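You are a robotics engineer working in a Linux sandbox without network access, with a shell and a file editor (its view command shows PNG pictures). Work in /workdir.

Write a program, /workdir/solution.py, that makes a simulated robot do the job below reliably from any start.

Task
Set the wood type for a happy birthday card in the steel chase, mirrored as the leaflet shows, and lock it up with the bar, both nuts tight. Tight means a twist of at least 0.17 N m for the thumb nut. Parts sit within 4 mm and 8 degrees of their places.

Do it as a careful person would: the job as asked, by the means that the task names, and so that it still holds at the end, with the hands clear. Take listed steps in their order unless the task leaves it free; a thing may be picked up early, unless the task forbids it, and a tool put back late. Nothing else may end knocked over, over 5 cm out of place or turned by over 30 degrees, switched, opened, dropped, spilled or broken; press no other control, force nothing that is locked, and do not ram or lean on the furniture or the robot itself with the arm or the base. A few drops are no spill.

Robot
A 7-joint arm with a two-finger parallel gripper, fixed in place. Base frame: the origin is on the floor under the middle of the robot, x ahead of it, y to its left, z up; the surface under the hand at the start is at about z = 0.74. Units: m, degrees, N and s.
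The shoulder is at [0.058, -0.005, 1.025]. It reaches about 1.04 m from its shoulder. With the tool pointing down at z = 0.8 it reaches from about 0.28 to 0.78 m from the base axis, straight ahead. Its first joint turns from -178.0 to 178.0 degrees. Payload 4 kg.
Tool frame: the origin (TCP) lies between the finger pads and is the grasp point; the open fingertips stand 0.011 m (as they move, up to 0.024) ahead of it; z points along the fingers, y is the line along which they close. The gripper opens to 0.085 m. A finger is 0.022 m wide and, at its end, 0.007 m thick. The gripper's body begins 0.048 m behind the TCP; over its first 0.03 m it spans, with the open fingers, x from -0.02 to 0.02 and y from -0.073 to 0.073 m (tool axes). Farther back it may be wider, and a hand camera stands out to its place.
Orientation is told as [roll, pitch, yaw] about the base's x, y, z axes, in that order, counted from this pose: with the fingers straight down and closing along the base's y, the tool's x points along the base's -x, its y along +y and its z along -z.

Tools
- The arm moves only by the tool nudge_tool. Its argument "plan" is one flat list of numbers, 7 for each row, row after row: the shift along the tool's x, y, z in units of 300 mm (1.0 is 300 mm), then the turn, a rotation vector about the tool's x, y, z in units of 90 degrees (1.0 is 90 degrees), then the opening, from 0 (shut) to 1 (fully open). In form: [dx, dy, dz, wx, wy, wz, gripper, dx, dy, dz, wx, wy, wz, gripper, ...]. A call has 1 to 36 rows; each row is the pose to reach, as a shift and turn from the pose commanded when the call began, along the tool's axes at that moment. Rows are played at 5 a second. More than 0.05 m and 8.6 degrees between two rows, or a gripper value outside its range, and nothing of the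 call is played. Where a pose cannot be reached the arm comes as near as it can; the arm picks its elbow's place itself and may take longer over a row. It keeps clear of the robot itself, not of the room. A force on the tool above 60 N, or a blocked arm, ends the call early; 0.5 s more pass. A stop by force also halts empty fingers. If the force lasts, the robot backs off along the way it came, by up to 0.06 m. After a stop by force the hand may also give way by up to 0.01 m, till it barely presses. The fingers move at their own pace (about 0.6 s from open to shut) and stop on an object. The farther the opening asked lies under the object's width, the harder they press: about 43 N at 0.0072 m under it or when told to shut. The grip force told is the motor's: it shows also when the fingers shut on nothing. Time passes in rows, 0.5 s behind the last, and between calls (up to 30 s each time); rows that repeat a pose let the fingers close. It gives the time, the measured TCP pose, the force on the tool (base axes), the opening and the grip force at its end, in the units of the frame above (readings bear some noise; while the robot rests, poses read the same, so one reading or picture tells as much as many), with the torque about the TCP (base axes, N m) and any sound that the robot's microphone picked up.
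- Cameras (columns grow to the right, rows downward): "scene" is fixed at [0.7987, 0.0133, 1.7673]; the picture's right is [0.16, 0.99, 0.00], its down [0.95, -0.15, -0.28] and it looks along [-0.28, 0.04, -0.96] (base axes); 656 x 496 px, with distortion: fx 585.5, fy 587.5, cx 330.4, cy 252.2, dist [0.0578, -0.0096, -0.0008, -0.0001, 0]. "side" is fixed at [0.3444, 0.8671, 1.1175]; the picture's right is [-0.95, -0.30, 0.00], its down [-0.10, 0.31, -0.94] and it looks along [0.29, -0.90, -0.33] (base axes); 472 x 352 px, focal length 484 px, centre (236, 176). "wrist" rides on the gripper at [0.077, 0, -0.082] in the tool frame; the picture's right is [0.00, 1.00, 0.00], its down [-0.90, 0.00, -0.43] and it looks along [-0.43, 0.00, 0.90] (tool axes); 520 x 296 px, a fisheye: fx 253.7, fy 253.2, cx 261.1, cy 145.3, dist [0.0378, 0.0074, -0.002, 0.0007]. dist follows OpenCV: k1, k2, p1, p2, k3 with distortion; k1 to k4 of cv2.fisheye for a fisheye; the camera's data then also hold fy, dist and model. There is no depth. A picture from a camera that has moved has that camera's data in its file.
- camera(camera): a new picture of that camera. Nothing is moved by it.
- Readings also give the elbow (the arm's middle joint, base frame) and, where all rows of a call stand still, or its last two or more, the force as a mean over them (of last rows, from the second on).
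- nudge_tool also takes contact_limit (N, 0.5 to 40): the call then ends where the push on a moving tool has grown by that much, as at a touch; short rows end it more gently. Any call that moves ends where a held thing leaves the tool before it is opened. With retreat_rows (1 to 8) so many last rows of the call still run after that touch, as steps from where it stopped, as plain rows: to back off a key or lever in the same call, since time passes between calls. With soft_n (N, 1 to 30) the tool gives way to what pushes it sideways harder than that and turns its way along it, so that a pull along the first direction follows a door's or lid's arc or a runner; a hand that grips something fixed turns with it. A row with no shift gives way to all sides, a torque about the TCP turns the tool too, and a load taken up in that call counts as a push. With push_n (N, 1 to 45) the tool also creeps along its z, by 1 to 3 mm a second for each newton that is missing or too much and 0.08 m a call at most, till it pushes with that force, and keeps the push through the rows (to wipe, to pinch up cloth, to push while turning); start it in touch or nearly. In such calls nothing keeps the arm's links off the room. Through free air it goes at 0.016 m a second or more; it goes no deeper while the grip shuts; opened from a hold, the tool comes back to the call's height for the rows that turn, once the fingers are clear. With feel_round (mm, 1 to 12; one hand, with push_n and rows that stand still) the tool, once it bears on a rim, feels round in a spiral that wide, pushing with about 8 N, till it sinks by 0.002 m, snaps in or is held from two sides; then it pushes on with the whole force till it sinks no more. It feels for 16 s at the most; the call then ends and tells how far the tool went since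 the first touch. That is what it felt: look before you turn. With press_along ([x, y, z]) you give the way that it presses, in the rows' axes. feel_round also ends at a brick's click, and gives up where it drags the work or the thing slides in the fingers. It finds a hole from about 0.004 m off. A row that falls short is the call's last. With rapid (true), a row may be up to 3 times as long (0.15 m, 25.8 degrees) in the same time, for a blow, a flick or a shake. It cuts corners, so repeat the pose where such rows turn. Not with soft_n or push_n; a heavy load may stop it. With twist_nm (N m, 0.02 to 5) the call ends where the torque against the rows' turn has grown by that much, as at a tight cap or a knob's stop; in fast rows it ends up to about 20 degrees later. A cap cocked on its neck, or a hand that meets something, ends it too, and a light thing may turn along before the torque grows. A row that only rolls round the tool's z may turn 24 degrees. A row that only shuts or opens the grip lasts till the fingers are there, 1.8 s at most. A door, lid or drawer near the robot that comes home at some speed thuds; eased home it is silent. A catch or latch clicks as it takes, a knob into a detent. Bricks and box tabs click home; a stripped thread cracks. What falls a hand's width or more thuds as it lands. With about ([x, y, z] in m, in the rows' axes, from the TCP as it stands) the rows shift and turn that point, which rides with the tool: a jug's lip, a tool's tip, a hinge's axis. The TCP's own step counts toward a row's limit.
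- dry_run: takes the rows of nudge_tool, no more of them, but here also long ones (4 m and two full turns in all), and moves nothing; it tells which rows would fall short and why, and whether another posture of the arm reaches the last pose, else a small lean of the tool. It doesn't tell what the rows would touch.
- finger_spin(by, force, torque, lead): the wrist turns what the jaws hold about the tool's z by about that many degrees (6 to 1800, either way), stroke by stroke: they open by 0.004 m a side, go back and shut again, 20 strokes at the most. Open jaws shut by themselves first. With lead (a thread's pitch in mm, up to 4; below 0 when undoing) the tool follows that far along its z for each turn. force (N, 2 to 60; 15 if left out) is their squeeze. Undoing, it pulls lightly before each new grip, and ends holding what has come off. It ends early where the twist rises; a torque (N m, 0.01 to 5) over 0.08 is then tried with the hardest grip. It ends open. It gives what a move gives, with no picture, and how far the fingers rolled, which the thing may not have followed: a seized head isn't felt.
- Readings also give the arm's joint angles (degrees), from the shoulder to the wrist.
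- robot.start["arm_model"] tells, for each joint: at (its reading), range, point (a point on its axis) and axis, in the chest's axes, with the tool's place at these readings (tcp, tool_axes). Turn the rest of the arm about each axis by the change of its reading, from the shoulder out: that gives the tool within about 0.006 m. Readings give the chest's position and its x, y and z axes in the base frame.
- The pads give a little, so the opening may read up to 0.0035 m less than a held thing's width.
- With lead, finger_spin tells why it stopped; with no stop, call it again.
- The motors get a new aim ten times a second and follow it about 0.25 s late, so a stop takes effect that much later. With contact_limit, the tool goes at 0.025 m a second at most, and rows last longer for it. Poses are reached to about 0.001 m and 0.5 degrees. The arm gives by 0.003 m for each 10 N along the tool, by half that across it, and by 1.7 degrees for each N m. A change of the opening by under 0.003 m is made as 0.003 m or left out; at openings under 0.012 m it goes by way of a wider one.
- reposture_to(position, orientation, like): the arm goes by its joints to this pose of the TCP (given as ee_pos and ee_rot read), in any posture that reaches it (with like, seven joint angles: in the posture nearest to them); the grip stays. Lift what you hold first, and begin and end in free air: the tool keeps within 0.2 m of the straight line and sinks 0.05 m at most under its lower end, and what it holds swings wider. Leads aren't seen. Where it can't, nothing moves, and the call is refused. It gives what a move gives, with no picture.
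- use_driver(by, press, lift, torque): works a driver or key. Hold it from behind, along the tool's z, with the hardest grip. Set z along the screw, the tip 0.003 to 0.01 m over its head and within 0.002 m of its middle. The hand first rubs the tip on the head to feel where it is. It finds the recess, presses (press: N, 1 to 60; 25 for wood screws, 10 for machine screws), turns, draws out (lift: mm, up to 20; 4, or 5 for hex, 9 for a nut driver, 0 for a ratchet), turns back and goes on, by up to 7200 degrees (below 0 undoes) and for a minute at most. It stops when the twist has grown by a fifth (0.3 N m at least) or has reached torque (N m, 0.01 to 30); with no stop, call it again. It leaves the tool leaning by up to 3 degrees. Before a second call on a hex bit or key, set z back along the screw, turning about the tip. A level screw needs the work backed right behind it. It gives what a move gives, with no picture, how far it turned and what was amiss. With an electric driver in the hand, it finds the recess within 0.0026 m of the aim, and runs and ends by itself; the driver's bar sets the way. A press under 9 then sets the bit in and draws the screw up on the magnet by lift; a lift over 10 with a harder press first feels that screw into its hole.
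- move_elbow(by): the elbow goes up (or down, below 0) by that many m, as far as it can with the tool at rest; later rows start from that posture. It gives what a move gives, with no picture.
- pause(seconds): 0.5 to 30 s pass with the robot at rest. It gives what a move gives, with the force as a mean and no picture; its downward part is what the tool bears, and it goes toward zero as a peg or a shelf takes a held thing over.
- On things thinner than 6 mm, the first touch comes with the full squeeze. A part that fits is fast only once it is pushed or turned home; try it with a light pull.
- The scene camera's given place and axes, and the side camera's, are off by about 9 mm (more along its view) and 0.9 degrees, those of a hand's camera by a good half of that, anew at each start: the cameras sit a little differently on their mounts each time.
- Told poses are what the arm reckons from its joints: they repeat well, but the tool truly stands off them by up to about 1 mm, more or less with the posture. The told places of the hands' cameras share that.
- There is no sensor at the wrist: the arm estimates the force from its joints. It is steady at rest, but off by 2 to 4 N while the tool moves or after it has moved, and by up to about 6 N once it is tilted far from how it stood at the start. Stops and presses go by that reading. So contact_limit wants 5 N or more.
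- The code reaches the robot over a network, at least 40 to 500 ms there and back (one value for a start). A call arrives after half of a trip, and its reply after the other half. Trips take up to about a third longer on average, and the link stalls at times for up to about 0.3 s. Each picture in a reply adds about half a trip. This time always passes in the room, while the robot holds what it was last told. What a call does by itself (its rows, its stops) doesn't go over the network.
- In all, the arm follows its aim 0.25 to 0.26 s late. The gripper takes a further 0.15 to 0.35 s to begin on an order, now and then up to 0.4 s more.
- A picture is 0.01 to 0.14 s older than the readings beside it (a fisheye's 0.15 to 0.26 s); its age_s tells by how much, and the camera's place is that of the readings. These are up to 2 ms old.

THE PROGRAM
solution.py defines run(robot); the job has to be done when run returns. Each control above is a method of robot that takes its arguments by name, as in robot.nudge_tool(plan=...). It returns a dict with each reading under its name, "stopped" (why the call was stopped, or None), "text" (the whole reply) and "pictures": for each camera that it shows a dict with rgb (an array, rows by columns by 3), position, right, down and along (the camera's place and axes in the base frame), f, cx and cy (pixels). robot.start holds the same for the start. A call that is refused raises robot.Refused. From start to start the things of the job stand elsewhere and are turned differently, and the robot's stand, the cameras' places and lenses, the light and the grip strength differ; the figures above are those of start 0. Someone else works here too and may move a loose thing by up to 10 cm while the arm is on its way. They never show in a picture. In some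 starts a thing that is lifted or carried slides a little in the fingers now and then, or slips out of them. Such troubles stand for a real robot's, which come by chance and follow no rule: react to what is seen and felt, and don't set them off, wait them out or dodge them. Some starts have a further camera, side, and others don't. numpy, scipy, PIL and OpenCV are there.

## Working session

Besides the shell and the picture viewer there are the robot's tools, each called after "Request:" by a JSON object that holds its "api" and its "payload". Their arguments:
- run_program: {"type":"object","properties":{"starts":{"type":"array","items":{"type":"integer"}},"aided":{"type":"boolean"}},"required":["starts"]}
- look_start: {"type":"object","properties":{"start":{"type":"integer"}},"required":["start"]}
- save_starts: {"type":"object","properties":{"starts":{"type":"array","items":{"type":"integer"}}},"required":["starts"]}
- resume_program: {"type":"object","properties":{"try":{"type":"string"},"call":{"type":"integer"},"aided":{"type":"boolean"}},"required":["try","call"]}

Start 0 reads:
time_s: 0.0
ee_pos: [0.5384, 0.0773, 0.9955]
ee_rot: [0.0, -0.1, 0.1]
wrist_force: [0.0, 0.0, 0.0]
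moment: [0.0, 0.0, 0.0]
opening: 0.0853
gripper_force: 0.2
joint angles: [-21.8, 36.4, -54.9, 80.6, 29.8, 78.1, 146.3]
elbow: [0.285, -0.0992, 1.3669]
chest position: [0.0, 0.0, 1.0247]
chest axes: [[1.0, 0.0004, 0.0], [-0.0004, 1.0, 0.0], [0.0, 0.0, 1.0]]
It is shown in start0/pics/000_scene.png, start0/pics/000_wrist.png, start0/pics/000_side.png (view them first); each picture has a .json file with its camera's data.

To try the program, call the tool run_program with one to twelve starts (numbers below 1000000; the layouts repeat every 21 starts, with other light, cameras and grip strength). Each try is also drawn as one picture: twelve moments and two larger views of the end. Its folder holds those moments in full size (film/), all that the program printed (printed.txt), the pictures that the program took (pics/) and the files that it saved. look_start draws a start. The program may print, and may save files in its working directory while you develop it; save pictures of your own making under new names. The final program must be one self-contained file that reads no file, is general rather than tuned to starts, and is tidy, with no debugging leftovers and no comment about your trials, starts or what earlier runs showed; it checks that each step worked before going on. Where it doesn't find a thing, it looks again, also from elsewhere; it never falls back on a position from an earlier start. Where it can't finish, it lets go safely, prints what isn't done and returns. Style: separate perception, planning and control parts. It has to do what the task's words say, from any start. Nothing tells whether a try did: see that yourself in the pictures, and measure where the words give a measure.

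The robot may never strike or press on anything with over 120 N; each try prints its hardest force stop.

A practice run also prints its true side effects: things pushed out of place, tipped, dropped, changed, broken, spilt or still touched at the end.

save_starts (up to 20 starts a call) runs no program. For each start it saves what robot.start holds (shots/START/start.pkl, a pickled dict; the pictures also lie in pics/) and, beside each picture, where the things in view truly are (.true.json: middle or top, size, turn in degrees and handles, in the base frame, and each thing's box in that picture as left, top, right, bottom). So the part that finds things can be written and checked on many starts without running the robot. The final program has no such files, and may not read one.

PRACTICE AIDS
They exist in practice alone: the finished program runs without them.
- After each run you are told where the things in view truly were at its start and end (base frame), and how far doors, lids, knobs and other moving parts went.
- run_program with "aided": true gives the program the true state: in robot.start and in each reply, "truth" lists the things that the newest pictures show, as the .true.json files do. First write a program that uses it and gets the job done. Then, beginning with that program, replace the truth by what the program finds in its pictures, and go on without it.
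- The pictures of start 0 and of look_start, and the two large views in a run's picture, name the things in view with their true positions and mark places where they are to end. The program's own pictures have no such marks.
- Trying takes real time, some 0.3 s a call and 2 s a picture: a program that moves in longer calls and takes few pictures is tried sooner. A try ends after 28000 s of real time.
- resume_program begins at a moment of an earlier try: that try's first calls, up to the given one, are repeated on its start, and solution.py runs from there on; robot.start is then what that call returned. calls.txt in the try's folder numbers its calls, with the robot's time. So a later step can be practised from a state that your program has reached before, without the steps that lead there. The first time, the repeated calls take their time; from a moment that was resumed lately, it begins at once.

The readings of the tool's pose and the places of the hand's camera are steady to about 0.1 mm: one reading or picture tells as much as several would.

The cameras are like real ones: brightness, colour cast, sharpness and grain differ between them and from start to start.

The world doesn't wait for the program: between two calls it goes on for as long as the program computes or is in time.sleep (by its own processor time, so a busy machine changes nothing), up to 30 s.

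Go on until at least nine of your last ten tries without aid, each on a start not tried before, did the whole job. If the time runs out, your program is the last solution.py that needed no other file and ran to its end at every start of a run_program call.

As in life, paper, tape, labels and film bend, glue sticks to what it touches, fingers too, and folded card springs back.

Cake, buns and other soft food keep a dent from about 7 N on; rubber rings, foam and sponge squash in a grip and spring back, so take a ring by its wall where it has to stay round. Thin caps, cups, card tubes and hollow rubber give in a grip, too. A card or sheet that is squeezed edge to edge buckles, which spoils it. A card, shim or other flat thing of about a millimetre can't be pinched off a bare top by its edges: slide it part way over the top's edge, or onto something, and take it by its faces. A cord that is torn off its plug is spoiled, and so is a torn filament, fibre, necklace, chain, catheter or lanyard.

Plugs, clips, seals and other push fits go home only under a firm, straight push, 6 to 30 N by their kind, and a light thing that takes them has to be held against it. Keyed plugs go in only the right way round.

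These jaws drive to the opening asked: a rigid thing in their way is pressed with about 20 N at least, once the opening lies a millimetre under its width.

```bash
cd /workdir; ls -laR . | head -50; cat start0/pics/*.json; nproc; free -g; python3 -c "import cv2, numpy, scipy; print(cv2.__version__, numpy.__version__, scipy.__version__)"
```

```text
.:
total 16
drwxr-xr-x  4 agent agent 4096 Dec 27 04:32 .
drwxr-xr-x 22 root  root  4096 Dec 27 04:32 ..
drwxr-xr-x  2 agent agent 4096 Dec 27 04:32 pics
drwxr-xr-x  3 agent agent 4096 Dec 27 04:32 start0

./pics:
total 8
drwxr-xr-x 2 agent agent 4096 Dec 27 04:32 .
drwxr-xr-x 4 agent agent 4096 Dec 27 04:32 ..

./start0:
total 12
drwxr-xr-x 3 agent agent 4096 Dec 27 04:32 .
drwxr-xr-x 4 agent agent 4096 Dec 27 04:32 ..
drwxr-xr-x 2 agent agent 4096 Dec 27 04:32 pics

./start0/pics:
total 1052
drwxr-xr-x 2 agent agent   4096 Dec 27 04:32 .
drwxr-xr-x 3 agent agent   4096 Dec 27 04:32 ..
-rw-r--r-- 1 agent agent    277 Jan  1  1970 000_scene.json
-rw-r--r-- 1 agent agent 477845 Jan  1  1970 000_scene.png
-rw-r--r-- 1 agent agent    196 Jan  1  1970 000_side.json
-rw-r--r-- 1 agent agent 325066 Jan  1  1970 000_side.png
-rw-r--r-- 1 agent agent    272 Jan  1  1970 000_wrist.json
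-rw-r--r-- 1 agent agent 246091 Jan  1  1970 000_wrist.png
{"position": [0.7987, 0.0133, 1.7673], "right": [0.1569, 0.9876, 0.0], "down": [0.9485, -0.1507, -0.2787], "along": [-0.2753, 0.0437, -0.9604], "f": 585.5, "cx": 330.4, "cy": 252.2, "fy": 587.5, "dist": [0.0578, -0.0096, -0.0008, -0.0001, 0], "model": "radial", "age_s": 0.026}{"position": [0.3444, 0.8671, 1.1175], "right": [-0.9525, -0.3046, 0.0], "down": [-0.1005, 0.3144, -0.944], "along": [0.2875, -0.8991, -0.33], "f": 483.6, "cx": 236.0, "cy": 176.0, "age_s": 0.035}{"position": [0.4618, 0.0773, 1.0771], "right": [-0.0017, 1.0, -0.0009], "down": [0.9018, 0.0018, 0.4322], "along": [0.4322, -0.0001, -0.9018], "f": 253.7, "cx": 261.1, "cy": 145.3, "fy": 253.2, "dist": [0.0378, 0.0074, -0.002, 0.0007], "model": "fisheye", "age_s": 0.184}2
               total        used        free      shared  buff/cache   available
Mem:               3           0           3           0           0           3
Swap:              0           0           0
4.12.0 2.3.5 1.16.1
```

View /workdir/start0/pics/000_scene.png

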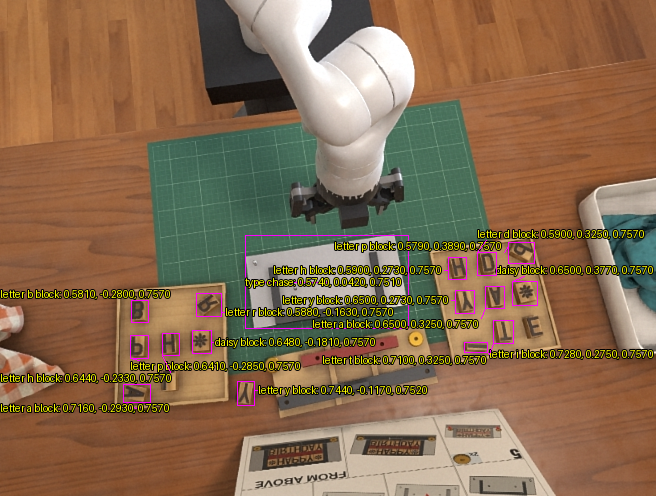

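View /workdir/start0/pics/000_wrist.png

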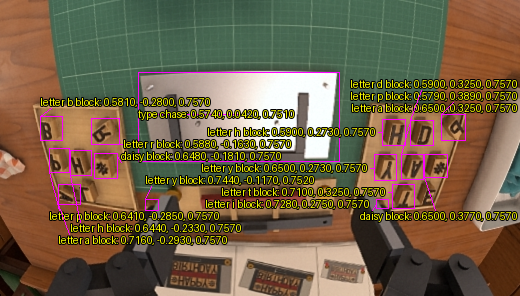

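View /workdir/start0/pics/000_side.png

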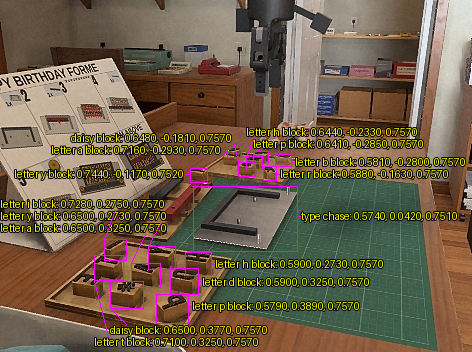

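Request:
{"api": "save_starts", "payload": {"starts": [0,1,2,3,4,5,6,7,8,9,10,11,12,13,14,15,16,17,18,19]}}

```text
shots/0: start.pkl, pics/000_scene.true.json, pics/000_wrist.true.json, pics/000_side.true.json
shots/1: start.pkl, pics/000_scene.true.json, pics/000_wrist.true.json, pics/000_side.true.json
shots/2: start.pkl, pics/000_scene.true.json, pics/000_wrist.true.json, pics/000_side.true.json
shots/3: start.pkl, pics/000_scene.true.json, pics/000_wrist.true.json, pics/000_side.true.json
shots/4: start.pkl, pics/000_scene.true.json, pics/000_wrist.true.json, pics/000_side.true.json
shots/5: start.pkl, pics/000_scene.true.json, pics/000_wrist.true.json, pics/000_side.true.json
shots/6: start.pkl, pics/000_scene.true.json, pics/000_wrist.true.json, pics/000_side.true.json
shots/7: start.pkl, pics/000_scene.true.json, pics/000_wrist.true.json, pics/000_side.true.json
shots/8: start.pkl, pics/000_scene.true.json, pics/000_wrist.true.json, pics/000_side.true.json
shots/9: start.pkl, pics/000_scene.true.json, pics/000_wrist.true.json, pics/000_side.true.json
shots/10: start.pkl, pics/000_scene.true.json, pics/000_wrist.true.json, pics/000_side.true.json
shots/11: start.pkl, pics/000_scene.true.json, pics/000_wrist.true.json, pics/000_side.true.json
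shots/12: start.pkl, pics/000_scene.true.json, pics/000_wrist.true.json, pics/000_side.true.json
shots/13: start.pkl, pics/000_scene.true.json, pics/000_wrist.true.json, pics/000_side.true.json
shots/14: start.pkl, pics/000_scene.true.json, pics/000_wrist.true.json, pics/000_side.true.json
shots/15: start.pkl, pics/000_scene.true.json, pics/000_wrist.true.json, pics/000_side.true.json
shots/16: start.pkl, pics/000_scene.true.json, pics/000_wrist.true.json, pics/000_side.true.json
shots/17: start.pkl, pics/000_scene.true.json, pics/000_wrist.true.json, pics/000_side.true.json
shots/18: start.pkl, pics/000_scene.true.json, pics/000_wrist.true.json, pics/000_side.true.json
shots/19: start.pkl, pics/000_scene.true.json, pics/000_wrist.true.json, pics/000_side.true.json
```

Request:
{"api": "look_start", "payload": {"start": 1}}

```text
time_s: 0.0
ee_pos: [0.4778, -0.2587, 1.0422]
ee_rot: [0.1, 0.0, 0.0]
wrist_force: [0.0, 0.0, 0.0]
moment: [0.0, 0.0, 0.0]
opening: 0.0852
gripper_force: 0.1
joint angles: [-12.7, 27.0, 31.8, 75.0, -14.1, 81.8, -136.3]
elbow: [0.2478, -0.0491, 1.3981]
chest position: [0.0, 0.0001, 1.0247]
chest axes: [[1.0, 0.0004, 0.0], [-0.0004, 1.0, 0.0], [0.0, 0.0, 1.0]]
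pictures: runs/002_start1/pics/000_scene.png, runs/002_start1/pics/000_wrist.png, runs/002_start1/pics/000_side.png
```

```bash
cd /workdir; ls shots/0 shots/0/pics; cat shots/0/pics/000_scene.true.json; python3 -c "
import pickle
d=pickle.load(open('shots/0/start.pkl','rb'))
for k,v in d.items():
    if k!='pictures': print(k,repr(v))
for k,v in d['pictures'].items():
    print(k,{a:(b if a!='rgb' else b.shape) for a,b in v.items()})
"
```

```text
shots/0:
pics
start.pkl

shots/0/pics:
000_scene.json
000_scene.png
000_scene.true.json
000_side.json
000_side.png
000_side.true.json
000_wrist.json
000_wrist.png
000_wrist.true.json
{"time_s": 0.0, "things": [{"name": "type chase", "centre": [0.574, 0.042, 0.751], "size": [0.27, 0.13, 0.022], "yaw": -90.0, "tilt": 0, "foot_top_z": [0.74, 0.762], "box": [245, 235, 408, 328]}, {"name": "daisy block", "centre": [0.65, 0.377, 0.757], "size": [0.028, 0.034, 0.023], "yaw": -87.0, "tilt": 0, "foot_top_z": [0.745, 0.768], "box": [512, 281, 537, 305]}, {"name": "letter h block", "centre": [0.59, 0.273, 0.757], "size": [0.022, 0.034, 0.023], "yaw": -89.0, "tilt": 0, "foot_top_z": [0.745, 0.768], "box": [448, 257, 466, 279]}, {"name": "letter a block", "centre": [0.65, 0.325, 0.757], "size": [0.022, 0.034, 0.023], "yaw": -92.0, "tilt": 0, "foot_top_z": [0.745, 0.768], "box": [485, 286, 504, 308]}, {"name": "letter p block", "centre": [0.579, 0.389, 0.757], "size": [0.022, 0.034, 0.023], "yaw": 142.0, "tilt": 0, "foot_top_z": [0.745, 0.768], "box": [508, 242, 534, 263]}, {"name": "letter p block", "centre": [0.641, -0.285, 0.757], "size": [0.022, 0.034, 0.023], "yaw": -97.0, "tilt": 0, "foot_top_z": [0.745, 0.768], "box": [130, 335, 148, 358]}, {"name": "letter y block", "centre": [0.65, 0.273, 0.757], "size": [0.022, 0.034, 0.023], "yaw":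 -90.0, "tilt": 0, "foot_top_z": [0.745, 0.768], "box": [455, 290, 474, 313]}, {"name": "daisy block", "centre": [0.648, -0.181, 0.757], "size": [0.028, 0.034, 0.023], "yaw": -94.0, "tilt": 0, "foot_top_z": [0.745, 0.768], "box": [192, 330, 211, 353]}, {"name": "letter b block", "centre": [0.581, -0.28, 0.757], "size": [0.022, 0.034, 0.023], "yaw": -96.0, "tilt": 0, "foot_top_z": [0.745, 0.768], "box": [131, 300, 148, 322]}, {"name": "letter i block", "centre": [0.728, 0.275, 0.757], "size": [0.013, 0.034, 0.023], "yaw": 169.0, "tilt": 0, "foot_top_z": [0.745, 0.768], "box": [464, 342, 487, 352]}, {"name": "letter r block", "centre": [0.588, -0.163, 0.757], "size": [0.022, 0.034, 0.023], "yaw": -151.0, "tilt": 0, "foot_top_z": [0.745, 0.768], "box": [196, 293, 221, 316]}, {"name": "letter t block", "centre": [0.71, 0.325, 0.757], "size": [0.022, 0.034, 0.023], "yaw": -93.0, "tilt": 0, "foot_top_z": [0.745, 0.768], "box": [493, 320, 513, 343]}, {"name": "letter h block", "centre": [0.644, -0.233, 0.757], "size": [0.022, 0.034, 0.023], "yaw": -92.0, "tilt": 0, "foot_top_z": [0.745, 0.768], "box": [162, 333, 179, 355]}, {"name": "letter d block", "centre": [0.59, 0.325, 0.757], "size": [0.022, 0.034, 0.023], "yaw": -91.0, "tilt": 0, "foot_top_z": [0.745, 0.768], "box": [477, 252, 496, 275]}, {"name": "letter a block", "centre": [0.716, -0.293, 0.757], "size": [0.022, 0.034, 0.023], "yaw": -19.0, "tilt": 0, "foot_top_z": [0.745, 0.768], "box": [123, 384, 150, 402]}, {"name": "letter y block", "centre": [0.744, -0.117, 0.752], "size": [0.022, 0.034, 0.023], "yaw": -106.0, "tilt": 0, "foot_top_z": [0.74, 0.763], "box": [237, 381, 254, 405]}]}stopped None
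text 'time_s: 0.0\nee_pos: [0.5384, 0.0773, 0.9955]\nee_rot: [0.0, -0.1, 0.1]\nwrist_force: [0.0, 0.0, 0.0]\nmoment: [0.0, 0.0, 0.0]\nopening: 0.0853\ngripper_force: 0.2\njoint angles: [-21.8, 36.4, -54.9, 80.6, 29.8, 78.1, 146.3]\nelbow: [0.285, -0.0992, 1.3669]\nchest position: [0.0, 0.0, 1.0247]\nchest axes: [[1.0, 0.0004, 0.0], [-0.0004, 1.0, 0.0], [0.0, 0.0, 1.0]]'
time_s 0.0
ee_pos [0.5384, 0.0773, 0.9955]
ee_rot [0.0, -0.1, 0.1]
wrist_force [0.0, 0.0, 0.0]
moment [0.0, 0.0, 0.0]
opening 0.0853
gripper_force 0.2
joint angles [-21.8, 36.4, -54.9, 80.6, 29.8, 78.1, 146.3]
elbow [0.285, -0.0992, 1.3669]
chest position [0.0, 0.0, 1.0247]
chest axes [[1.0, 0.0004, 0.0], [-0.0004, 1.0, 0.0], [0.0, 0.0, 1.0]]
arm_model {'at': [-21.82, 36.37, -54.86, 80.64, 29.79, 78.08, 146.35], 'range': [[-175.0, 175.0], [-126.0, 126.0], [-175.0, 175.0], [2.0, 145.0], [-175.0, 175.0], [-117.0, 117.0], [-175.0, 175.0]], 'point': [[0.06, 0.0, -0.1284], [0.058, -0.005, 0.0], [0.1715, -0.0573, 0.1694], [0.2848, -0.0987, 0.3419], [0.4519, 0.0195, 0.3021], [0.538, 0.0772, 0.2802], [0.5381, 0.0772, 0.1128]], 'axis': [[0.0, 0.0, 1.0], [0.3716, 0.9284, 0.0], [-0.5506, 0.2204, -0.8052], [-0.3973, 0.7791, 0.4849], [-0.8139, -0.5433, 0.2059], [-0.5554, 0.8316, -0.0014], [-0.0014, 0.0008, 1.0]], 'slides': [False, False, False, False, False, False, False], 'tcp': [0.5383, 0.0771, -0.0293], 'tool_axes': [[-1.0, -0.0015, -0.0014], [-0.0015, 1.0, -0.0008], [0.0014, -0.0008, -1.0]]}
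scene {'position': array([0.7987, 0.0133, 1.7673]), 'right': array([0.1569, 0.9876, 0.    ]), 'down': array([ 0.9485, -0.1507, -0.2787]), 'along': array([-0.2753,  0.0437, -0.9604]), 'f': 585.5, 'cx': 330.4, 'cy': 252.2, 'fy': 587.5, 'dist': array([ 0.0578, -0.0096, -0.0008, -0.0001,  0.    ]), 'model': 'radial', 'age_s': 0.026, 'rgb': (496, 656, 3)}
wrist {'position': array([0.4618, 0.0773, 1.0771]), 'right': array([-1.7e-03,  1.0e+00, -9.0e-04]), 'down': array([0.9018, 0.0018, 0.4322]), 'along': array([ 4.322e-01, -1.000e-04, -9.018e-01]), 'f': 253.7, 'cx': 261.1, 'cy': 145.3, 'fy': 253.2, 'dist': array([ 0.0378,  0.0074, -0.002 ,  0.0007]), 'model': 'fisheye', 'age_s': 0.184, 'rgb': (296, 520, 3)}
side {'position': array([0.3444, 0.8671, 1.1175]), 'right': array([-0.9525, -0.3046,  0.    ]), 'down': array([-0.1005,  0.3144, -0.944 ]), 'along': array([ 0.2875, -0.8991, -0.33  ]), 'f': 483.6, 'cx': 236.0, 'cy': 176.0, 'age_s': 0.035, 'rgb': (352, 472, 3)}
```

View /workdir/runs/002_start1/pics/000_scene.png

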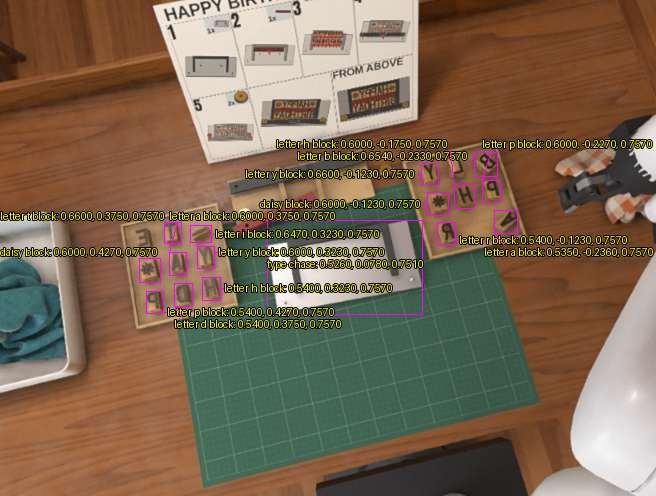

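```bash
cd /workdir; mkdir -p tmp; cat > tmp/mont.py <<'E'
import pickle,cv2,numpy as np,sys
for cam in ['scene','wrist','side']:
    ims=[]
    for s in range(20):
        d=pickle.load(open(f'shots/{s}/start.pkl','rb'))
        p=d['pictures'].get(cam)
        if p is None: print('no',cam,s); continue
        im=p['rgb'][:,:,::-1].copy()
        cv2.imwrite(f'tmp/raw_{s}_{cam}.png',im)
        print(s,cam,im.shape,np.round(p['position'],3),p['f'],p.get('dist'), d['ee_pos'],d['ee_rot'])
        im=cv2.resize(im,(480,int(480*im.shape[0]/im.shape[1])),interpolation=cv2.INTER_AREA)
        cv2.putText(im,str(s),(5,20),0,0.7,(0,255,255),2)
        ims.append(im)
    h=max(i.shape[0] for i in ims)
    ims=[np.pad(i,((0,h-i.shape[0]),(0,0),(0,0))) for i in ims]
    while len(ims)%4: ims.append(ims[0]*0)
    cv2.imwrite(f'tmp/m_{cam}.png',np.vstack([np.hstack(ims[i:i+4]) for i in range(0,len(ims),4)]))
E
python3 tmp/mont.py
```

```text
0 scene (496, 656, 3) [0.799 0.013 1.767] 585.5 [ 0.0578 -0.0096 -0.0008 -0.0001  0.    ] [0.5384, 0.0773, 0.9955] [0.0, -0.1, 0.1]
1 scene (496, 656, 3) [0.312 0.147 1.75 ] 549.2 [ 0.0578 -0.0096 -0.0008 -0.0001  0.    ] [0.4778, -0.2587, 1.0422] [0.1, 0.0, 0.0]
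2 scene (496, 656, 3) [0.784 0.189 1.718] 496.5 [ 0.0578 -0.0096 -0.0008 -0.0001  0.    ] [0.4533, 0.0767, 1.0312] [0.0, 0.0, 0.1]
3 scene (496, 656, 3) [0.376 0.217 1.709] 440.7 [ 0.0578 -0.0096 -0.0008 -0.0001  0.    ] [0.3408, -0.3426, 1.0616] [0.0, 0.0, 0.0]
4 scene (496, 656, 3) [ 0.745 -0.281  1.725] 504.1 [ 0.0578 -0.0096 -0.0008 -0.0001  0.    ] [0.4588, -0.0338, 1.0551] [0.1, -0.1, 0.0]
5 scene (496, 656, 3) [0.413 0.281 1.763] 394.0 [ 0.0578 -0.0096 -0.0008 -0.0001  0.    ] [0.5244, -0.1533, 1.016] [-0.1, 0.1, 0.3]
6 scene (496, 656, 3) [ 0.353 -0.018  1.758] 563.3 [ 0.0578 -0.0096 -0.0008 -0.0001  0.    ] [0.4277, 0.306, 1.0568] [0.0, 0.0, 0.0]
7 scene (496, 656, 3) [0.347 0.194 1.742] 566.7 [ 0.0578 -0.0096 -0.0008 -0.0001  0.    ] [0.4912, -0.1303, 1.0349] [0.0, -0.1, 0.0]
8 scene (496, 656, 3) [ 0.232 -0.09   1.702] 532.9 [ 0.0578 -0.0096 -0.0008 -0.0001  0.    ] [0.3618, -0.344, 1.0353] [0.0, 0.0, 0.0]
9 scene (496, 656, 3) [0.104 0.055 2.024] 663.6 [ 0.0578 -0.0096 -0.0008 -0.0001  0.    ] [0.5424, 0.0303, 0.9799] [0.0, 0.0, 0.1]
10 scene (496, 656, 3) [0.352 0.058 1.745] 565.5 [ 0.0578 -0.0096 -0.0008 -0.0001  0.    ] [0.3555, -0.2914, 1.0226] [0.0, 0.0, 0.0]
11 scene (496, 656, 3) [0.369 0.203 1.753] 477.7 [ 0.0578 -0.0096 -0.0008 -0.0001  0.    ] [0.4035, 0.1609, 0.9808] [-0.2, 0.0, 0.0]
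12 scene (496, 656, 3) [0.755 0.156 1.732] 488.4 [ 0.0578 -0.0096 -0.0008 -0.0001  0.    ] [0.5174, -0.1652, 1.0271] [0.0, 0.0, 0.0]
13 scene (496, 656, 3) [0.367 0.083 1.778] 553.2 [ 0.0578 -0.0096 -0.0008 -0.0001  0.    ] [0.4393, 0.1366, 1.0476] [0.0, 0.0, 0.0]
14 scene (496, 656, 3) [ 0.26  -0.021  2.086] 663.6 [ 0.0578 -0.0096 -0.0008 -0.0001  0.    ] [0.3734, 0.2689, 1.0079] [0.0, 0.0, 0.0]
15 scene (496, 656, 3) [0.839 0.065 1.738] 531.0 [ 0.0578 -0.0096 -0.0008 -0.0001  0.    ] [0.5147, -0.1108, 1.0071] [-0.1, 0.0, -0.1]
16 scene (496, 656, 3) [0.542 0.014 1.786] 452.7 [ 0.0578 -0.0096 -0.0008 -0.0001  0.    ] [0.4592, -0.0254, 1.0815] [0.0, 0.0, 0.0]
17 scene (496, 656, 3) [0.337 0.233 1.719] 454.6 [ 0.0578 -0.0096 -0.0008 -0.0001  0.    ] [0.49, -0.2346, 1.0337] [0.0, 0.0, 0.1]
18 scene (496, 656, 3) [ 1.035 -0.048  1.72 ] 537.3 [ 0.0578 -0.0096 -0.0008 -0.0001  0.    ] [0.4557, -0.2956, 1.0301] [0.0, 0.0, -0.1]
19 scene (496, 656, 3) [0.553 0.186 1.766] 443.5 [ 0.0578 -0.0096 -0.0008 -0.0001  0.    ] [0.4502, 0.0955, 1.0471] [0.1, 0.0, 0.0]
0 wrist (296, 520, 3) [0.462 0.077 1.077] 253.7 [ 0.0378  0.0074 -0.002   0.0007] [0.5384, 0.0773, 0.9955] [0.0, -0.1, 0.1]
1 wrist (296, 520, 3) [ 0.401 -0.259  1.124] 253.7 [ 0.0378  0.0074 -0.002   0.0007] [0.4778, -0.2587, 1.0422] [0.1, 0.0, 0.0]
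2 wrist (296, 520, 3) [0.377 0.076 1.113] 253.7 [ 0.0378  0.0074 -0.002   0.0007] [0.4533, 0.0767, 1.0312] [0.0, 0.0, 0.1]
3 wrist (296, 520, 3) [ 0.264 -0.342  1.143] 253.7 [ 0.0378  0.0074 -0.002   0.0007] [0.3408, -0.3426, 1.0616] [0.0, 0.0, 0.0]
4 wrist (296, 520, 3) [ 0.381 -0.034  1.137] 253.7 [ 0.0378  0.0074 -0.002   0.0007] [0.4588, -0.0338, 1.0551] [0.1, -0.1, 0.0]
5 wrist (296, 520, 3) [ 0.447 -0.153  1.098] 253.7 [ 0.0378  0.0074 -0.002   0.0007] [0.5244, -0.1533, 1.016] [-0.1, 0.1, 0.3]
6 wrist (296, 520, 3) [0.35  0.306 1.138] 253.7 [ 0.0378  0.0074 -0.002   0.0007] [0.4277, 0.306, 1.0568] [0.0, 0.0, 0.0]
7 wrist (296, 520, 3) [ 0.414 -0.13   1.117] 253.7 [ 0.0378  0.0074 -0.002   0.0007] [0.4912, -0.1303, 1.0349] [0.0, -0.1, 0.0]
8 wrist (296, 520, 3) [ 0.284 -0.344  1.117] 253.7 [ 0.0378  0.0074 -0.002   0.0007] [0.3618, -0.344, 1.0353] [0.0, 0.0, 0.0]
9 wrist (296, 520, 3) [0.466 0.03  1.062] 253.7 [ 0.0378  0.0074 -0.002   0.0007] [0.5424, 0.0303, 0.9799] [0.0, 0.0, 0.1]
10 wrist (296, 520, 3) [ 0.279 -0.292  1.104] 253.7 [ 0.0378  0.0074 -0.002   0.0007] [0.3555, -0.2914, 1.0226] [0.0, 0.0, 0.0]
11 wrist (296, 520, 3) [0.327 0.162 1.062] 253.7 [ 0.0378  0.0074 -0.002   0.0007] [0.4035, 0.1609, 0.9808] [-0.2, 0.0, 0.0]
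12 wrist (296, 520, 3) [ 0.44  -0.165  1.109] 253.7 [ 0.0378  0.0074 -0.002   0.0007] [0.5174, -0.1652, 1.0271] [0.0, 0.0, 0.0]
13 wrist (296, 520, 3) [0.362 0.137 1.129] 253.7 [ 0.0378  0.0074 -0.002   0.0007] [0.4393, 0.1366, 1.0476] [0.0, 0.0, 0.0]
14 wrist (296, 520, 3) [0.297 0.268 1.09 ] 253.7 [ 0.0378  0.0074 -0.002   0.0007] [0.3734, 0.2689, 1.0079] [0.0, 0.0, 0.0]
15 wrist (296, 520, 3) [ 0.438 -0.11   1.089] 253.7 [ 0.0378  0.0074 -0.002   0.0007] [0.5147, -0.1108, 1.0071] [-0.1, 0.0, -0.1]
16 wrist (296, 520, 3) [ 0.383 -0.025  1.163] 253.7 [ 0.0378  0.0074 -0.002   0.0007] [0.4592, -0.0254, 1.0815] [0.0, 0.0, 0.0]
17 wrist (296, 520, 3) [ 0.414 -0.234  1.116] 253.7 [ 0.0378  0.0074 -0.002   0.0007] [0.49, -0.2346, 1.0337] [0.0, 0.0, 0.1]
18 wrist (296, 520, 3) [ 0.379 -0.295  1.112] 253.7 [ 0.0378  0.0074 -0.002   0.0007] [0.4557, -0.2956, 1.0301] [0.0, 0.0, -0.1]
19 wrist (296, 520, 3) [0.373 0.096 1.129] 253.7 [ 0.0378  0.0074 -0.002   0.0007] [0.4502, 0.0955, 1.0471] [0.1, 0.0, 0.0]
0 side (352, 472, 3) [0.344 0.867 1.118] 483.6 None [0.5384, 0.0773, 0.9955] [0.0, -0.1, 0.1]
1 side (352, 472, 3) [0.137 0.823 1.139] 483.6 None [0.4778, -0.2587, 1.0422] [0.1, 0.0, 0.0]
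2 side (352, 472, 3) [ 0.031 -0.686  1.085] 443.0 None [0.4533, 0.0767, 1.0312] [0.0, 0.0, 0.1]
3 side (352, 472, 3) [ 0.376 -0.853  1.18 ] 467.4 None [0.3408, -0.3426, 1.0616] [0.0, 0.0, 0.0]
4 side (352, 472, 3) [ 0.01  -0.729  1.25 ] 451.5 None [0.4588, -0.0338, 1.0551] [0.1, -0.1, 0.0]
5 side (352, 472, 3) [0.425 0.954 1.14 ] 458.6 None [0.5244, -0.1533, 1.016] [-0.1, 0.1, 0.3]
6 side (352, 472, 3) [0.18  0.757 1.062] 483.6 None [0.4277, 0.306, 1.0568] [0.0, 0.0, 0.0]
7 side (352, 472, 3) [0.159 0.791 1.196] 476.5 None [0.4912, -0.1303, 1.0349] [0.0, -0.1, 0.0]
8 side (352, 472, 3) [-0.043 -0.564  1.118] 437.0 None [0.3618, -0.344, 1.0353] [0.0, 0.0, 0.0]
9 side (352, 472, 3) [0.063 0.601 1.075] 483.6 None [0.5424, 0.0303, 0.9799] [0.0, 0.0, 0.1]
10 side (352, 472, 3) [-0.034  0.634  1.076] 454.2 None [0.3555, -0.2914, 1.0226] [0.0, 0.0, 0.0]
11 side (352, 472, 3) [0.15  0.843 1.042] 483.6 None [0.4035, 0.1609, 0.9808] [-0.2, 0.0, 0.0]
12 side (352, 472, 3) [0.18  0.758 1.094] 483.6 None [0.5174, -0.1652, 1.0271] [0.0, 0.0, 0.0]
13 side (352, 472, 3) [0.146 1.189 1.314] 483.6 None [0.4393, 0.1366, 1.0476] [0.0, 0.0, 0.0]
14 side (352, 472, 3) [-0.036 -0.538  1.044] 416.4 None [0.3734, 0.2689, 1.0079] [0.0, 0.0, 0.0]
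15 side (352, 472, 3) [ 0.223 -0.807  1.115] 483.6 None [0.5147, -0.1108, 1.0071] [-0.1, 0.0, -0.1]
16 side (352, 472, 3) [0.338 0.705 1.169] 480.5 None [0.4592, -0.0254, 1.0815] [0.0, 0.0, 0.0]
17 side (352, 472, 3) [-0.044  0.949  1.374] 483.6 None [0.49, -0.2346, 1.0337] [0.0, 0.0, 0.1]
18 side (352, 472, 3) [1.245 0.588 1.151] 424.7 None [0.4557, -0.2956, 1.0301] [0.0, 0.0, -0.1]
19 side (352, 472, 3) [0.053 0.751 1.098] 483.6 None [0.4502, 0.0955, 1.0471] [0.1, 0.0, 0.0]
```

View /workdir/tmp/m_scene.png

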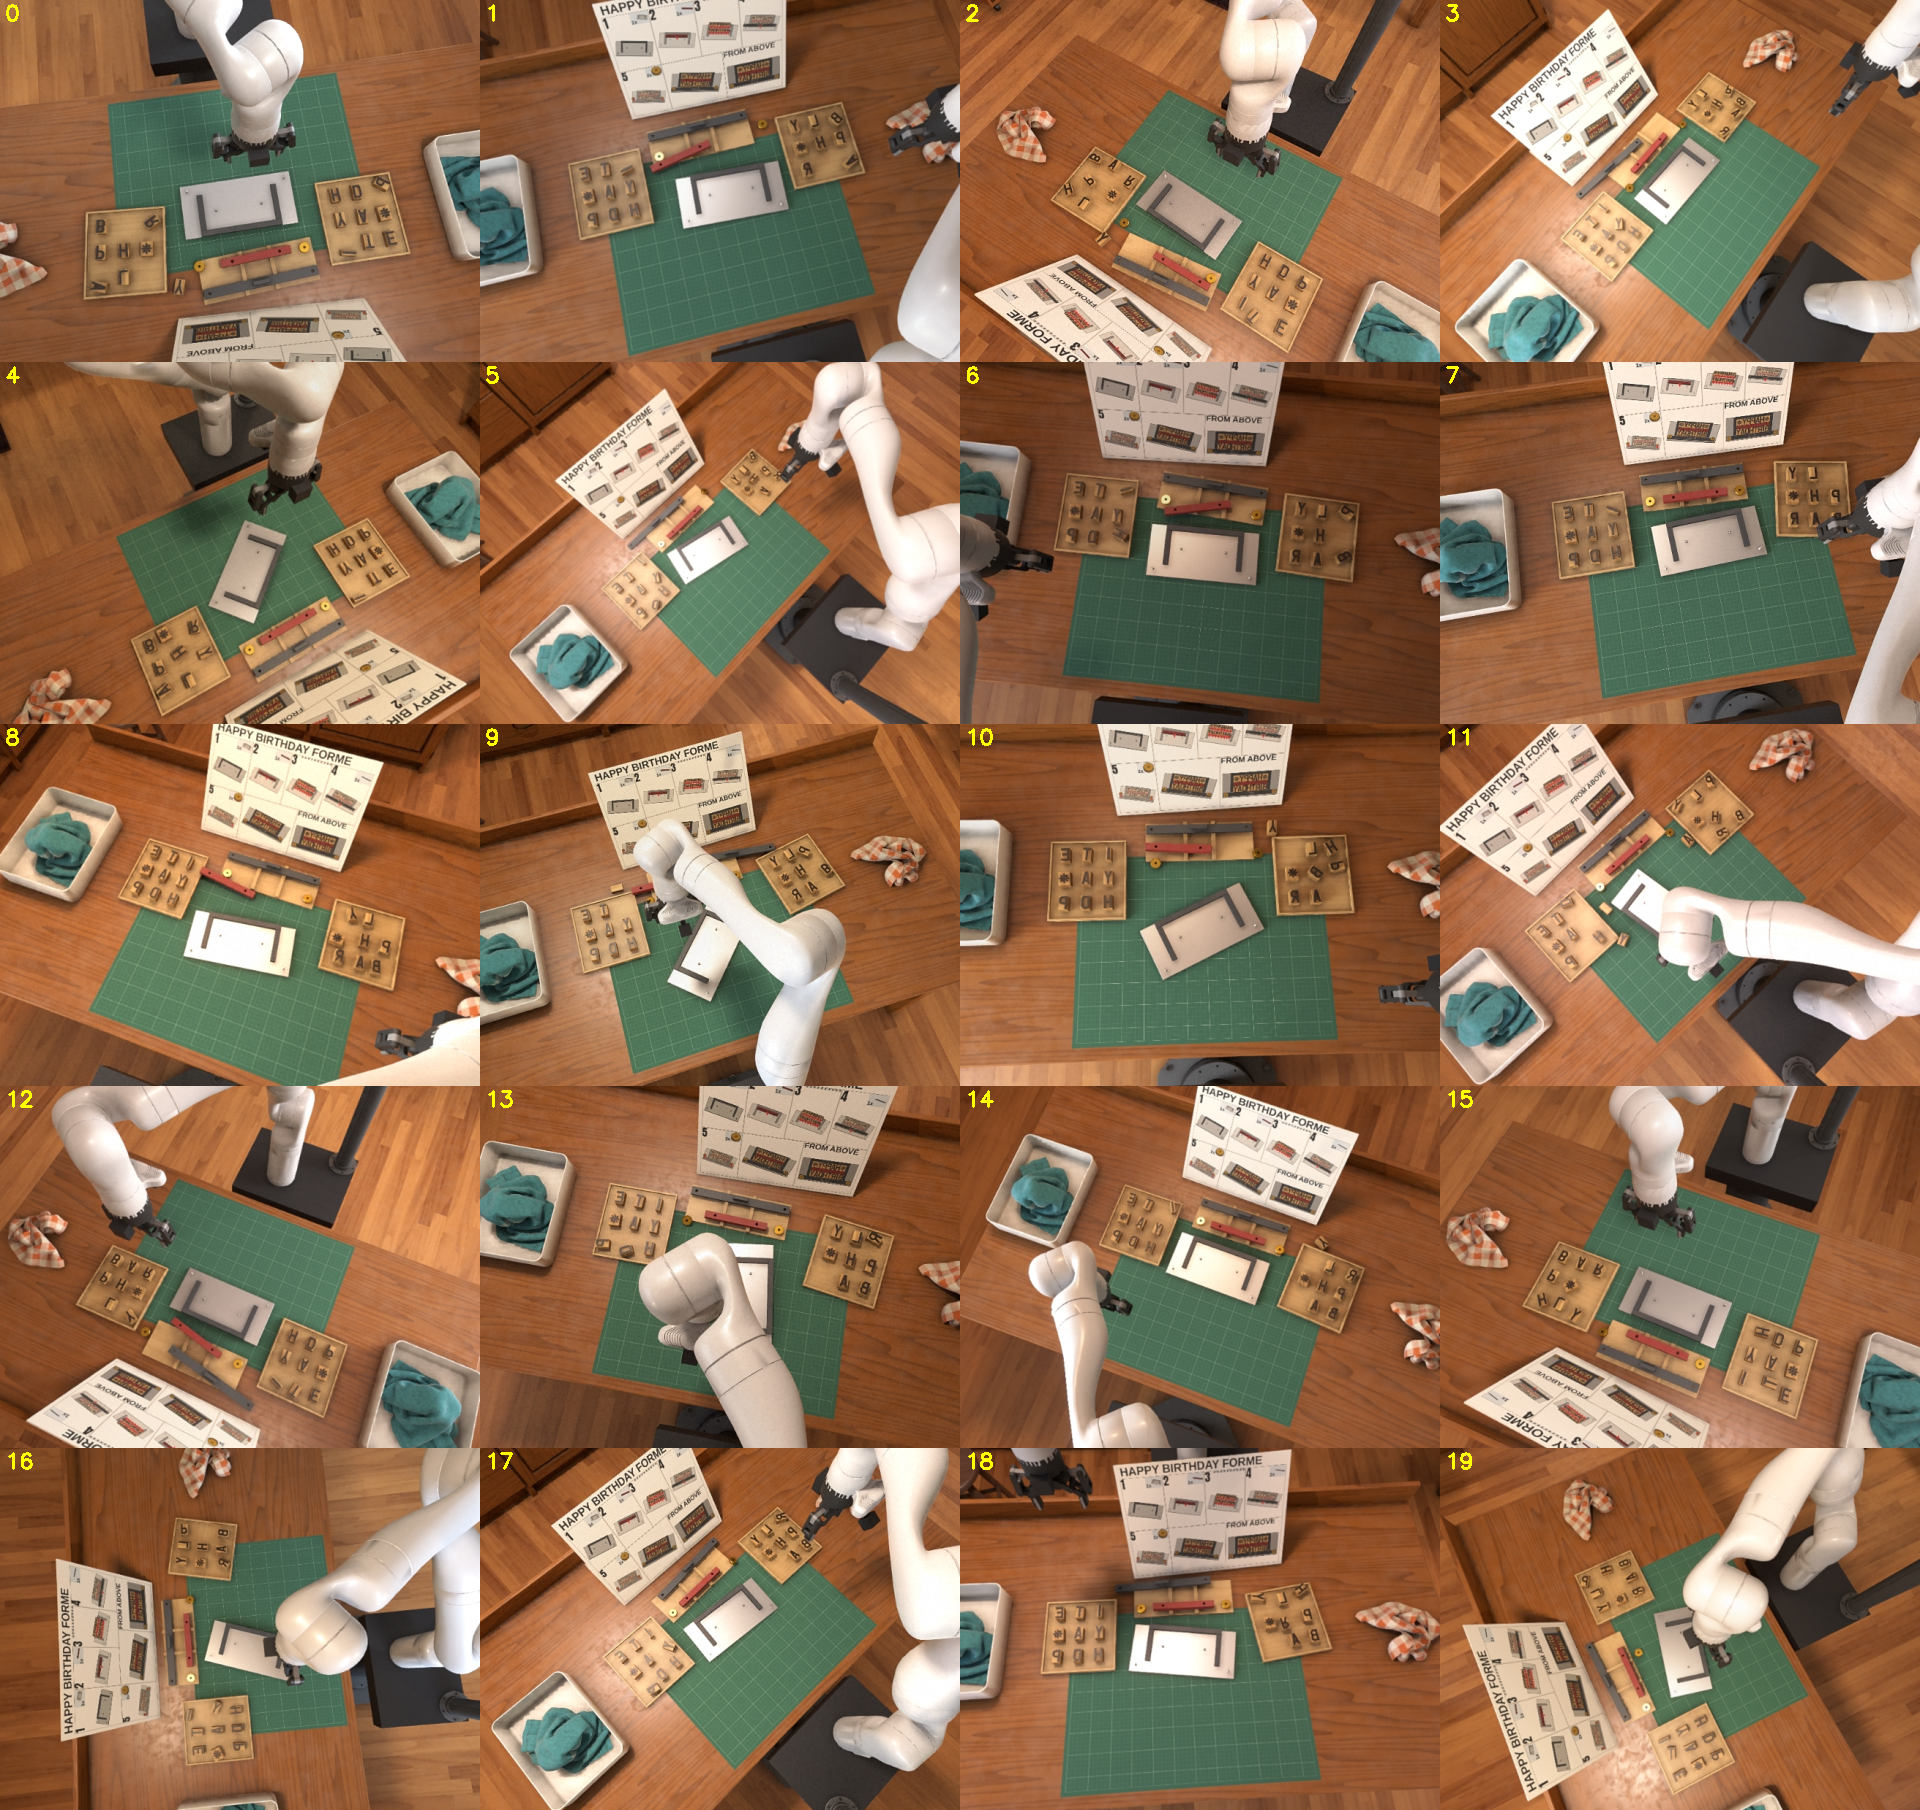

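```bash
cd /workdir; python3 -c "
import cv2
im=cv2.imread('tmp/raw_8_scene.png')[0:210,260:540]
cv2.imwrite('tmp/a.png',cv2.resize(im,None,fx=5,fy=5,interpolation=cv2.INTER_CUBIC))
"
python3 - <<'E'
import json
for s in range(20):
    th={}
    for cam in ['scene','wrist','side']:
        for t in json.load(open(f'/workdir/shots/{s}/pics/000_{cam}.true.json'))['things']:
            th[(t['name'],tuple(t['centre']))]=t
    print(s,len(th), '; '.join(f"{t['name'].replace('letter ','').replace(' block','')} {t['centre'][0]:.3f} {t['centre'][1]:.3f} {t['yaw']:.0f}"+(f" z{t['centre'][2]}" if t['centre'][2]!=0.757 else '')+(f" tilt{t['tilt']}" if t['tilt'] else '') for t in th.values()))
E
```

```text
0 16 type chase 0.574 0.042 -90 z0.751; daisy 0.650 0.377 -87; h 0.590 0.273 -89; a 0.650 0.325 -92; p 0.579 0.389 142; p 0.641 -0.285 -97; y 0.650 0.273 -90; daisy 0.648 -0.181 -94; b 0.581 -0.280 -96; i 0.728 0.275 169; r 0.588 -0.163 -151; t 0.710 0.325 -93; h 0.644 -0.233 -92; d 0.590 0.325 -91; a 0.716 -0.293 -19; y 0.744 -0.117 -106 z0.752
1 16 type chase 0.526 0.078 -93 z0.751; daisy 0.600 0.427 -87; h 0.540 0.323 -89; a 0.600 0.375 -92; p 0.540 0.427 -93; p 0.600 -0.227 -93; y 0.600 0.323 -90; daisy 0.600 -0.123 -90; b 0.654 -0.233 -59; i 0.647 0.323 -164; r 0.540 -0.123 -89; t 0.660 0.375 -93; h 0.600 -0.175 -88; d 0.540 0.375 -91; a 0.535 -0.236 27; y 0.660 -0.123 -91
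2 16 type chase 0.529 -0.020 -94 z0.751; daisy 0.600 0.327 -87; h 0.540 0.223 -89; a 0.600 0.275 -92; p 0.540 0.327 -93; p 0.599 -0.305 -18; y 0.600 0.223 -90; daisy 0.600 -0.223 -90; b 0.534 -0.335 6; i 0.660 0.223 -91; r 0.543 -0.207 -91; t 0.675 0.260 -106; h 0.650 -0.338 -38; d 0.540 0.275 -91; a 0.523 -0.276 90; y 0.712 -0.173 76 z0.752
3 16 type chase 0.592 -0.040 -92 z0.751; daisy 0.650 0.277 -87; h 0.590 0.173 -89; a 0.650 0.225 -92; p 0.590 0.277 -93; p 0.647 -0.391 17; y 0.641 0.181 -138; daisy 0.650 -0.273 -90; b 0.590 -0.377 -92; i 0.710 0.173 -91; r 0.569 -0.258 168; t 0.710 0.225 -93; h 0.650 -0.325 -88; d 0.590 0.225 -91; a 0.578 -0.333 170; y 0.710 -0.273 -91
4 16 type chase 0.475 -0.110 -49 z0.751; daisy 0.600 0.227 -87; h 0.540 0.123 -89; a 0.600 0.175 -92; p 0.540 0.227 -93; p 0.600 -0.427 -93; y 0.600 0.123 -90; daisy 0.531 -0.386 -87; b 0.540 -0.427 -92; i 0.685 0.107 173; r 0.550 -0.310 -104; t 0.660 0.175 -93; h 0.590 -0.370 11; d 0.540 0.175 -91; a 0.653 -0.438 -169; y 0.621 -0.312 -2
5 16 type chase 0.585 0.160 -103 z0.751; daisy 0.650 0.477 -87; h 0.590 0.373 -89; a 0.650 0.425 -92; p 0.590 0.477 -93; p 0.641 -0.206 -91; y 0.642 0.360 -122; daisy 0.638 -0.102 -88; b 0.715 -0.212 -112; i 0.721 0.359 99; r 0.594 -0.225 176; t 0.710 0.425 -93; h 0.651 -0.152 -174; d 0.574 0.425 -142; a 0.589 -0.145 108; y 0.698 -0.101 -89
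6 16 type chase 0.528 0.002 -90 z0.751; daisy 0.600 0.327 -87; h 0.554 0.209 -24; a 0.600 0.275 -92; p 0.540 0.327 -93; p 0.665 -0.339 -30; y 0.600 0.223 -90; daisy 0.602 -0.225 -93; b 0.554 -0.336 -146; i 0.668 0.209 23; r 0.542 -0.222 -92; t 0.660 0.275 -93; h 0.600 -0.277 -91; d 0.540 0.275 -91; a 0.540 -0.274 -90; y 0.662 -0.228 -94
7 16 type chase 0.587 0.092 -87 z0.751; daisy 0.650 0.427 -87; h 0.590 0.323 -89; a 0.650 0.375 -92; p 0.590 0.427 -93; p 0.642 -0.238 -103; y 0.650 0.323 -90; daisy 0.661 -0.135 -100; b 0.583 -0.227 -102; i 0.700 0.316 -31; r 0.601 -0.125 -99; t 0.710 0.375 -93; h 0.651 -0.186 -98; d 0.590 0.375 -91; a 0.592 -0.176 -97; y 0.720 -0.146 -101
8 16 type chase 0.542 0.014 -82 z0.751; daisy 0.650 0.327 -87; h 0.590 0.223 -89; a 0.650 0.275 -92; p 0.590 0.327 -93; p 0.649 -0.334 -91; y 0.650 0.223 -90; daisy 0.630 -0.215 -3; b 0.590 -0.322 -78; i 0.710 0.223 -91; r 0.586 -0.231 -87; t 0.710 0.275 -93; h 0.647 -0.282 -86; d 0.590 0.275 -91; a 0.587 -0.283 -85; y 0.709 -0.237 111
9 16 type chase 0.517 -0.030 -42 z0.751; daisy 0.650 0.277 -87; h 0.590 0.173 -89; a 0.650 0.225 -92; p 0.590 0.277 -93; p 0.715 -0.380 -46; y 0.650 0.173 -90; daisy 0.648 -0.297 -79; b 0.641 -0.420 110; i 0.774 0.177 178 z0.746 tilt90; r 0.590 -0.309 -78; t 0.710 0.225 -93; h 0.659 -0.348 -77; d 0.590 0.225 -91; a 0.600 -0.360 -76; y 0.707 -0.285 -80
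10 16 type chase 0.519 0.050 -65 z0.751; daisy 0.650 0.377 -87; h 0.590 0.273 -89; a 0.650 0.325 -92; p 0.590 0.377 -93; p 0.664 -0.282 11; y 0.650 0.273 -90; daisy 0.650 -0.173 -90; b 0.649 -0.229 -41; i 0.710 0.273 -91; r 0.590 -0.173 -89; t 0.710 0.325 -93; h 0.713 -0.272 -63; d 0.590 0.325 -91; a 0.590 -0.225 -87; y 0.773 -0.133 86 z0.752
11 16 type chase 0.524 0.145 10 z0.751; daisy 0.650 0.427 -87; h 0.590 0.323 -89; a 0.650 0.375 -92; p 0.590 0.427 -93; p 0.716 -0.235 -109; y 0.538 0.278 -156 z0.752; daisy 0.650 -0.123 -90; b 0.575 -0.224 -107; i 0.642 0.253 -146 z0.746 tilt90; r 0.573 -0.150 -16; t 0.710 0.375 -93; h 0.623 -0.170 -136; d 0.729 0.326 160; a 0.628 -0.062 -86 z0.752; y 0.728 -0.111 -155
12 16 type chase 0.536 0.008 -90 z0.751; daisy 0.600 0.327 -87; h 0.540 0.223 -89; a 0.600 0.275 -92; p 0.540 0.327 -93; p 0.600 -0.327 -93; y 0.600 0.223 -90; daisy 0.600 -0.223 -90; b 0.540 -0.327 -92; i 0.671 0.226 -24; r 0.540 -0.223 -89; t 0.670 0.276 -103; h 0.600 -0.275 -88; d 0.540 0.275 -91; a 0.540 -0.275 -87; y 0.670 -0.208 -31
13 16 type chase 0.518 0.055 -172 z0.751; daisy 0.650 0.427 -87; h 0.590 0.323 -89; a 0.650 0.375 -92; p 0.581 0.444 9; p 0.645 -0.237 -102; y 0.650 0.323 -90; daisy 0.660 -0.135 -99; b 0.585 -0.228 -101; i 0.710 0.323 -91; r 0.718 -0.240 -21; t 0.710 0.375 -93; h 0.653 -0.186 -97; d 0.575 0.381 -152; a 0.593 -0.177 -96; y 0.720 -0.144 -100
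14 16 type chase 0.603 0.072 -91 z0.751; daisy 0.650 0.377 -87; h 0.590 0.273 -89; a 0.650 0.325 -92; p 0.590 0.377 -93; p 0.644 -0.271 -97; y 0.650 0.273 -90; daisy 0.651 -0.167 -94; b 0.584 -0.267 -96; i 0.726 0.255 -62; r 0.704 -0.286 -103; t 0.710 0.325 -93; h 0.648 -0.219 -92; d 0.590 0.325 -91; a 0.588 -0.215 -91; y 0.771 -0.184 149 z0.752
15 16 type chase 0.601 -0.048 -91 z0.751; daisy 0.650 0.277 -87; h 0.587 0.182 -173; a 0.650 0.225 -92; p 0.590 0.277 -93; p 0.650 -0.377 -93; y 0.650 0.173 -90; daisy 0.655 -0.322 -132; b 0.590 -0.377 -92; i 0.710 0.173 -91; r 0.590 -0.273 -89; t 0.696 0.235 -179; h 0.717 -0.371 131; d 0.590 0.225 -91; a 0.590 -0.325 -87; y 0.722 -0.274 78
16 16 type chase 0.524 -0.051 161 z0.751; daisy 0.655 0.242 -159; h 0.590 0.123 -89; a 0.650 0.175 -92; p 0.590 0.227 -93; p 0.700 -0.452 -3; y 0.648 0.109 148; daisy 0.659 -0.338 -102; b 0.578 -0.427 -104; i 0.729 0.124 164; r 0.587 -0.331 -122; t 0.710 0.175 -93; h 0.648 -0.389 -100; d 0.590 0.175 -91; a 0.589 -0.376 -99; y 0.718 -0.351 -103
17 16 type chase 0.528 0.010 -94 z0.751; daisy 0.600 0.327 -87; h 0.540 0.223 -89; a 0.600 0.275 -92; p 0.525 0.319 -11; p 0.600 -0.327 -93; y 0.589 0.205 -63; daisy 0.600 -0.223 -90; b 0.540 -0.327 -92; i 0.660 0.223 -91; r 0.662 -0.340 -24; t 0.660 0.275 -93; h 0.600 -0.275 -88; d 0.540 0.275 -91; a 0.540 -0.275 -87; y 0.660 -0.223 -91
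18 16 type chase 0.708 -0.056 82 z0.751; daisy 0.650 -0.377 93; h 0.710 -0.273 91; a 0.650 -0.325 88; p 0.710 -0.377 87; p 0.632 0.278 95; y 0.650 -0.273 90; daisy 0.647 0.175 98; b 0.691 0.286 96; i 0.590 -0.273 89; r 0.652 0.214 -79; t 0.590 -0.325 87; h 0.555 0.272 -143; d 0.710 -0.325 89; a 0.699 0.235 101; y 0.571 0.152 -7
19 16 type chase 0.494 0.058 76 z0.751; daisy 0.600 0.377 -87; h 0.540 0.273 -89; a 0.600 0.325 -92; p 0.540 0.377 -93; p 0.676 -0.277 149; y 0.600 0.273 -90; daisy 0.600 -0.173 -90; b 0.540 -0.277 -92; i 0.660 0.273 -91; r 0.540 -0.173 -89; t 0.656 0.314 158; h 0.601 -0.283 83; d 0.540 0.325 -91; a 0.540 -0.225 -87; y 0.660 -0.173 -91
```

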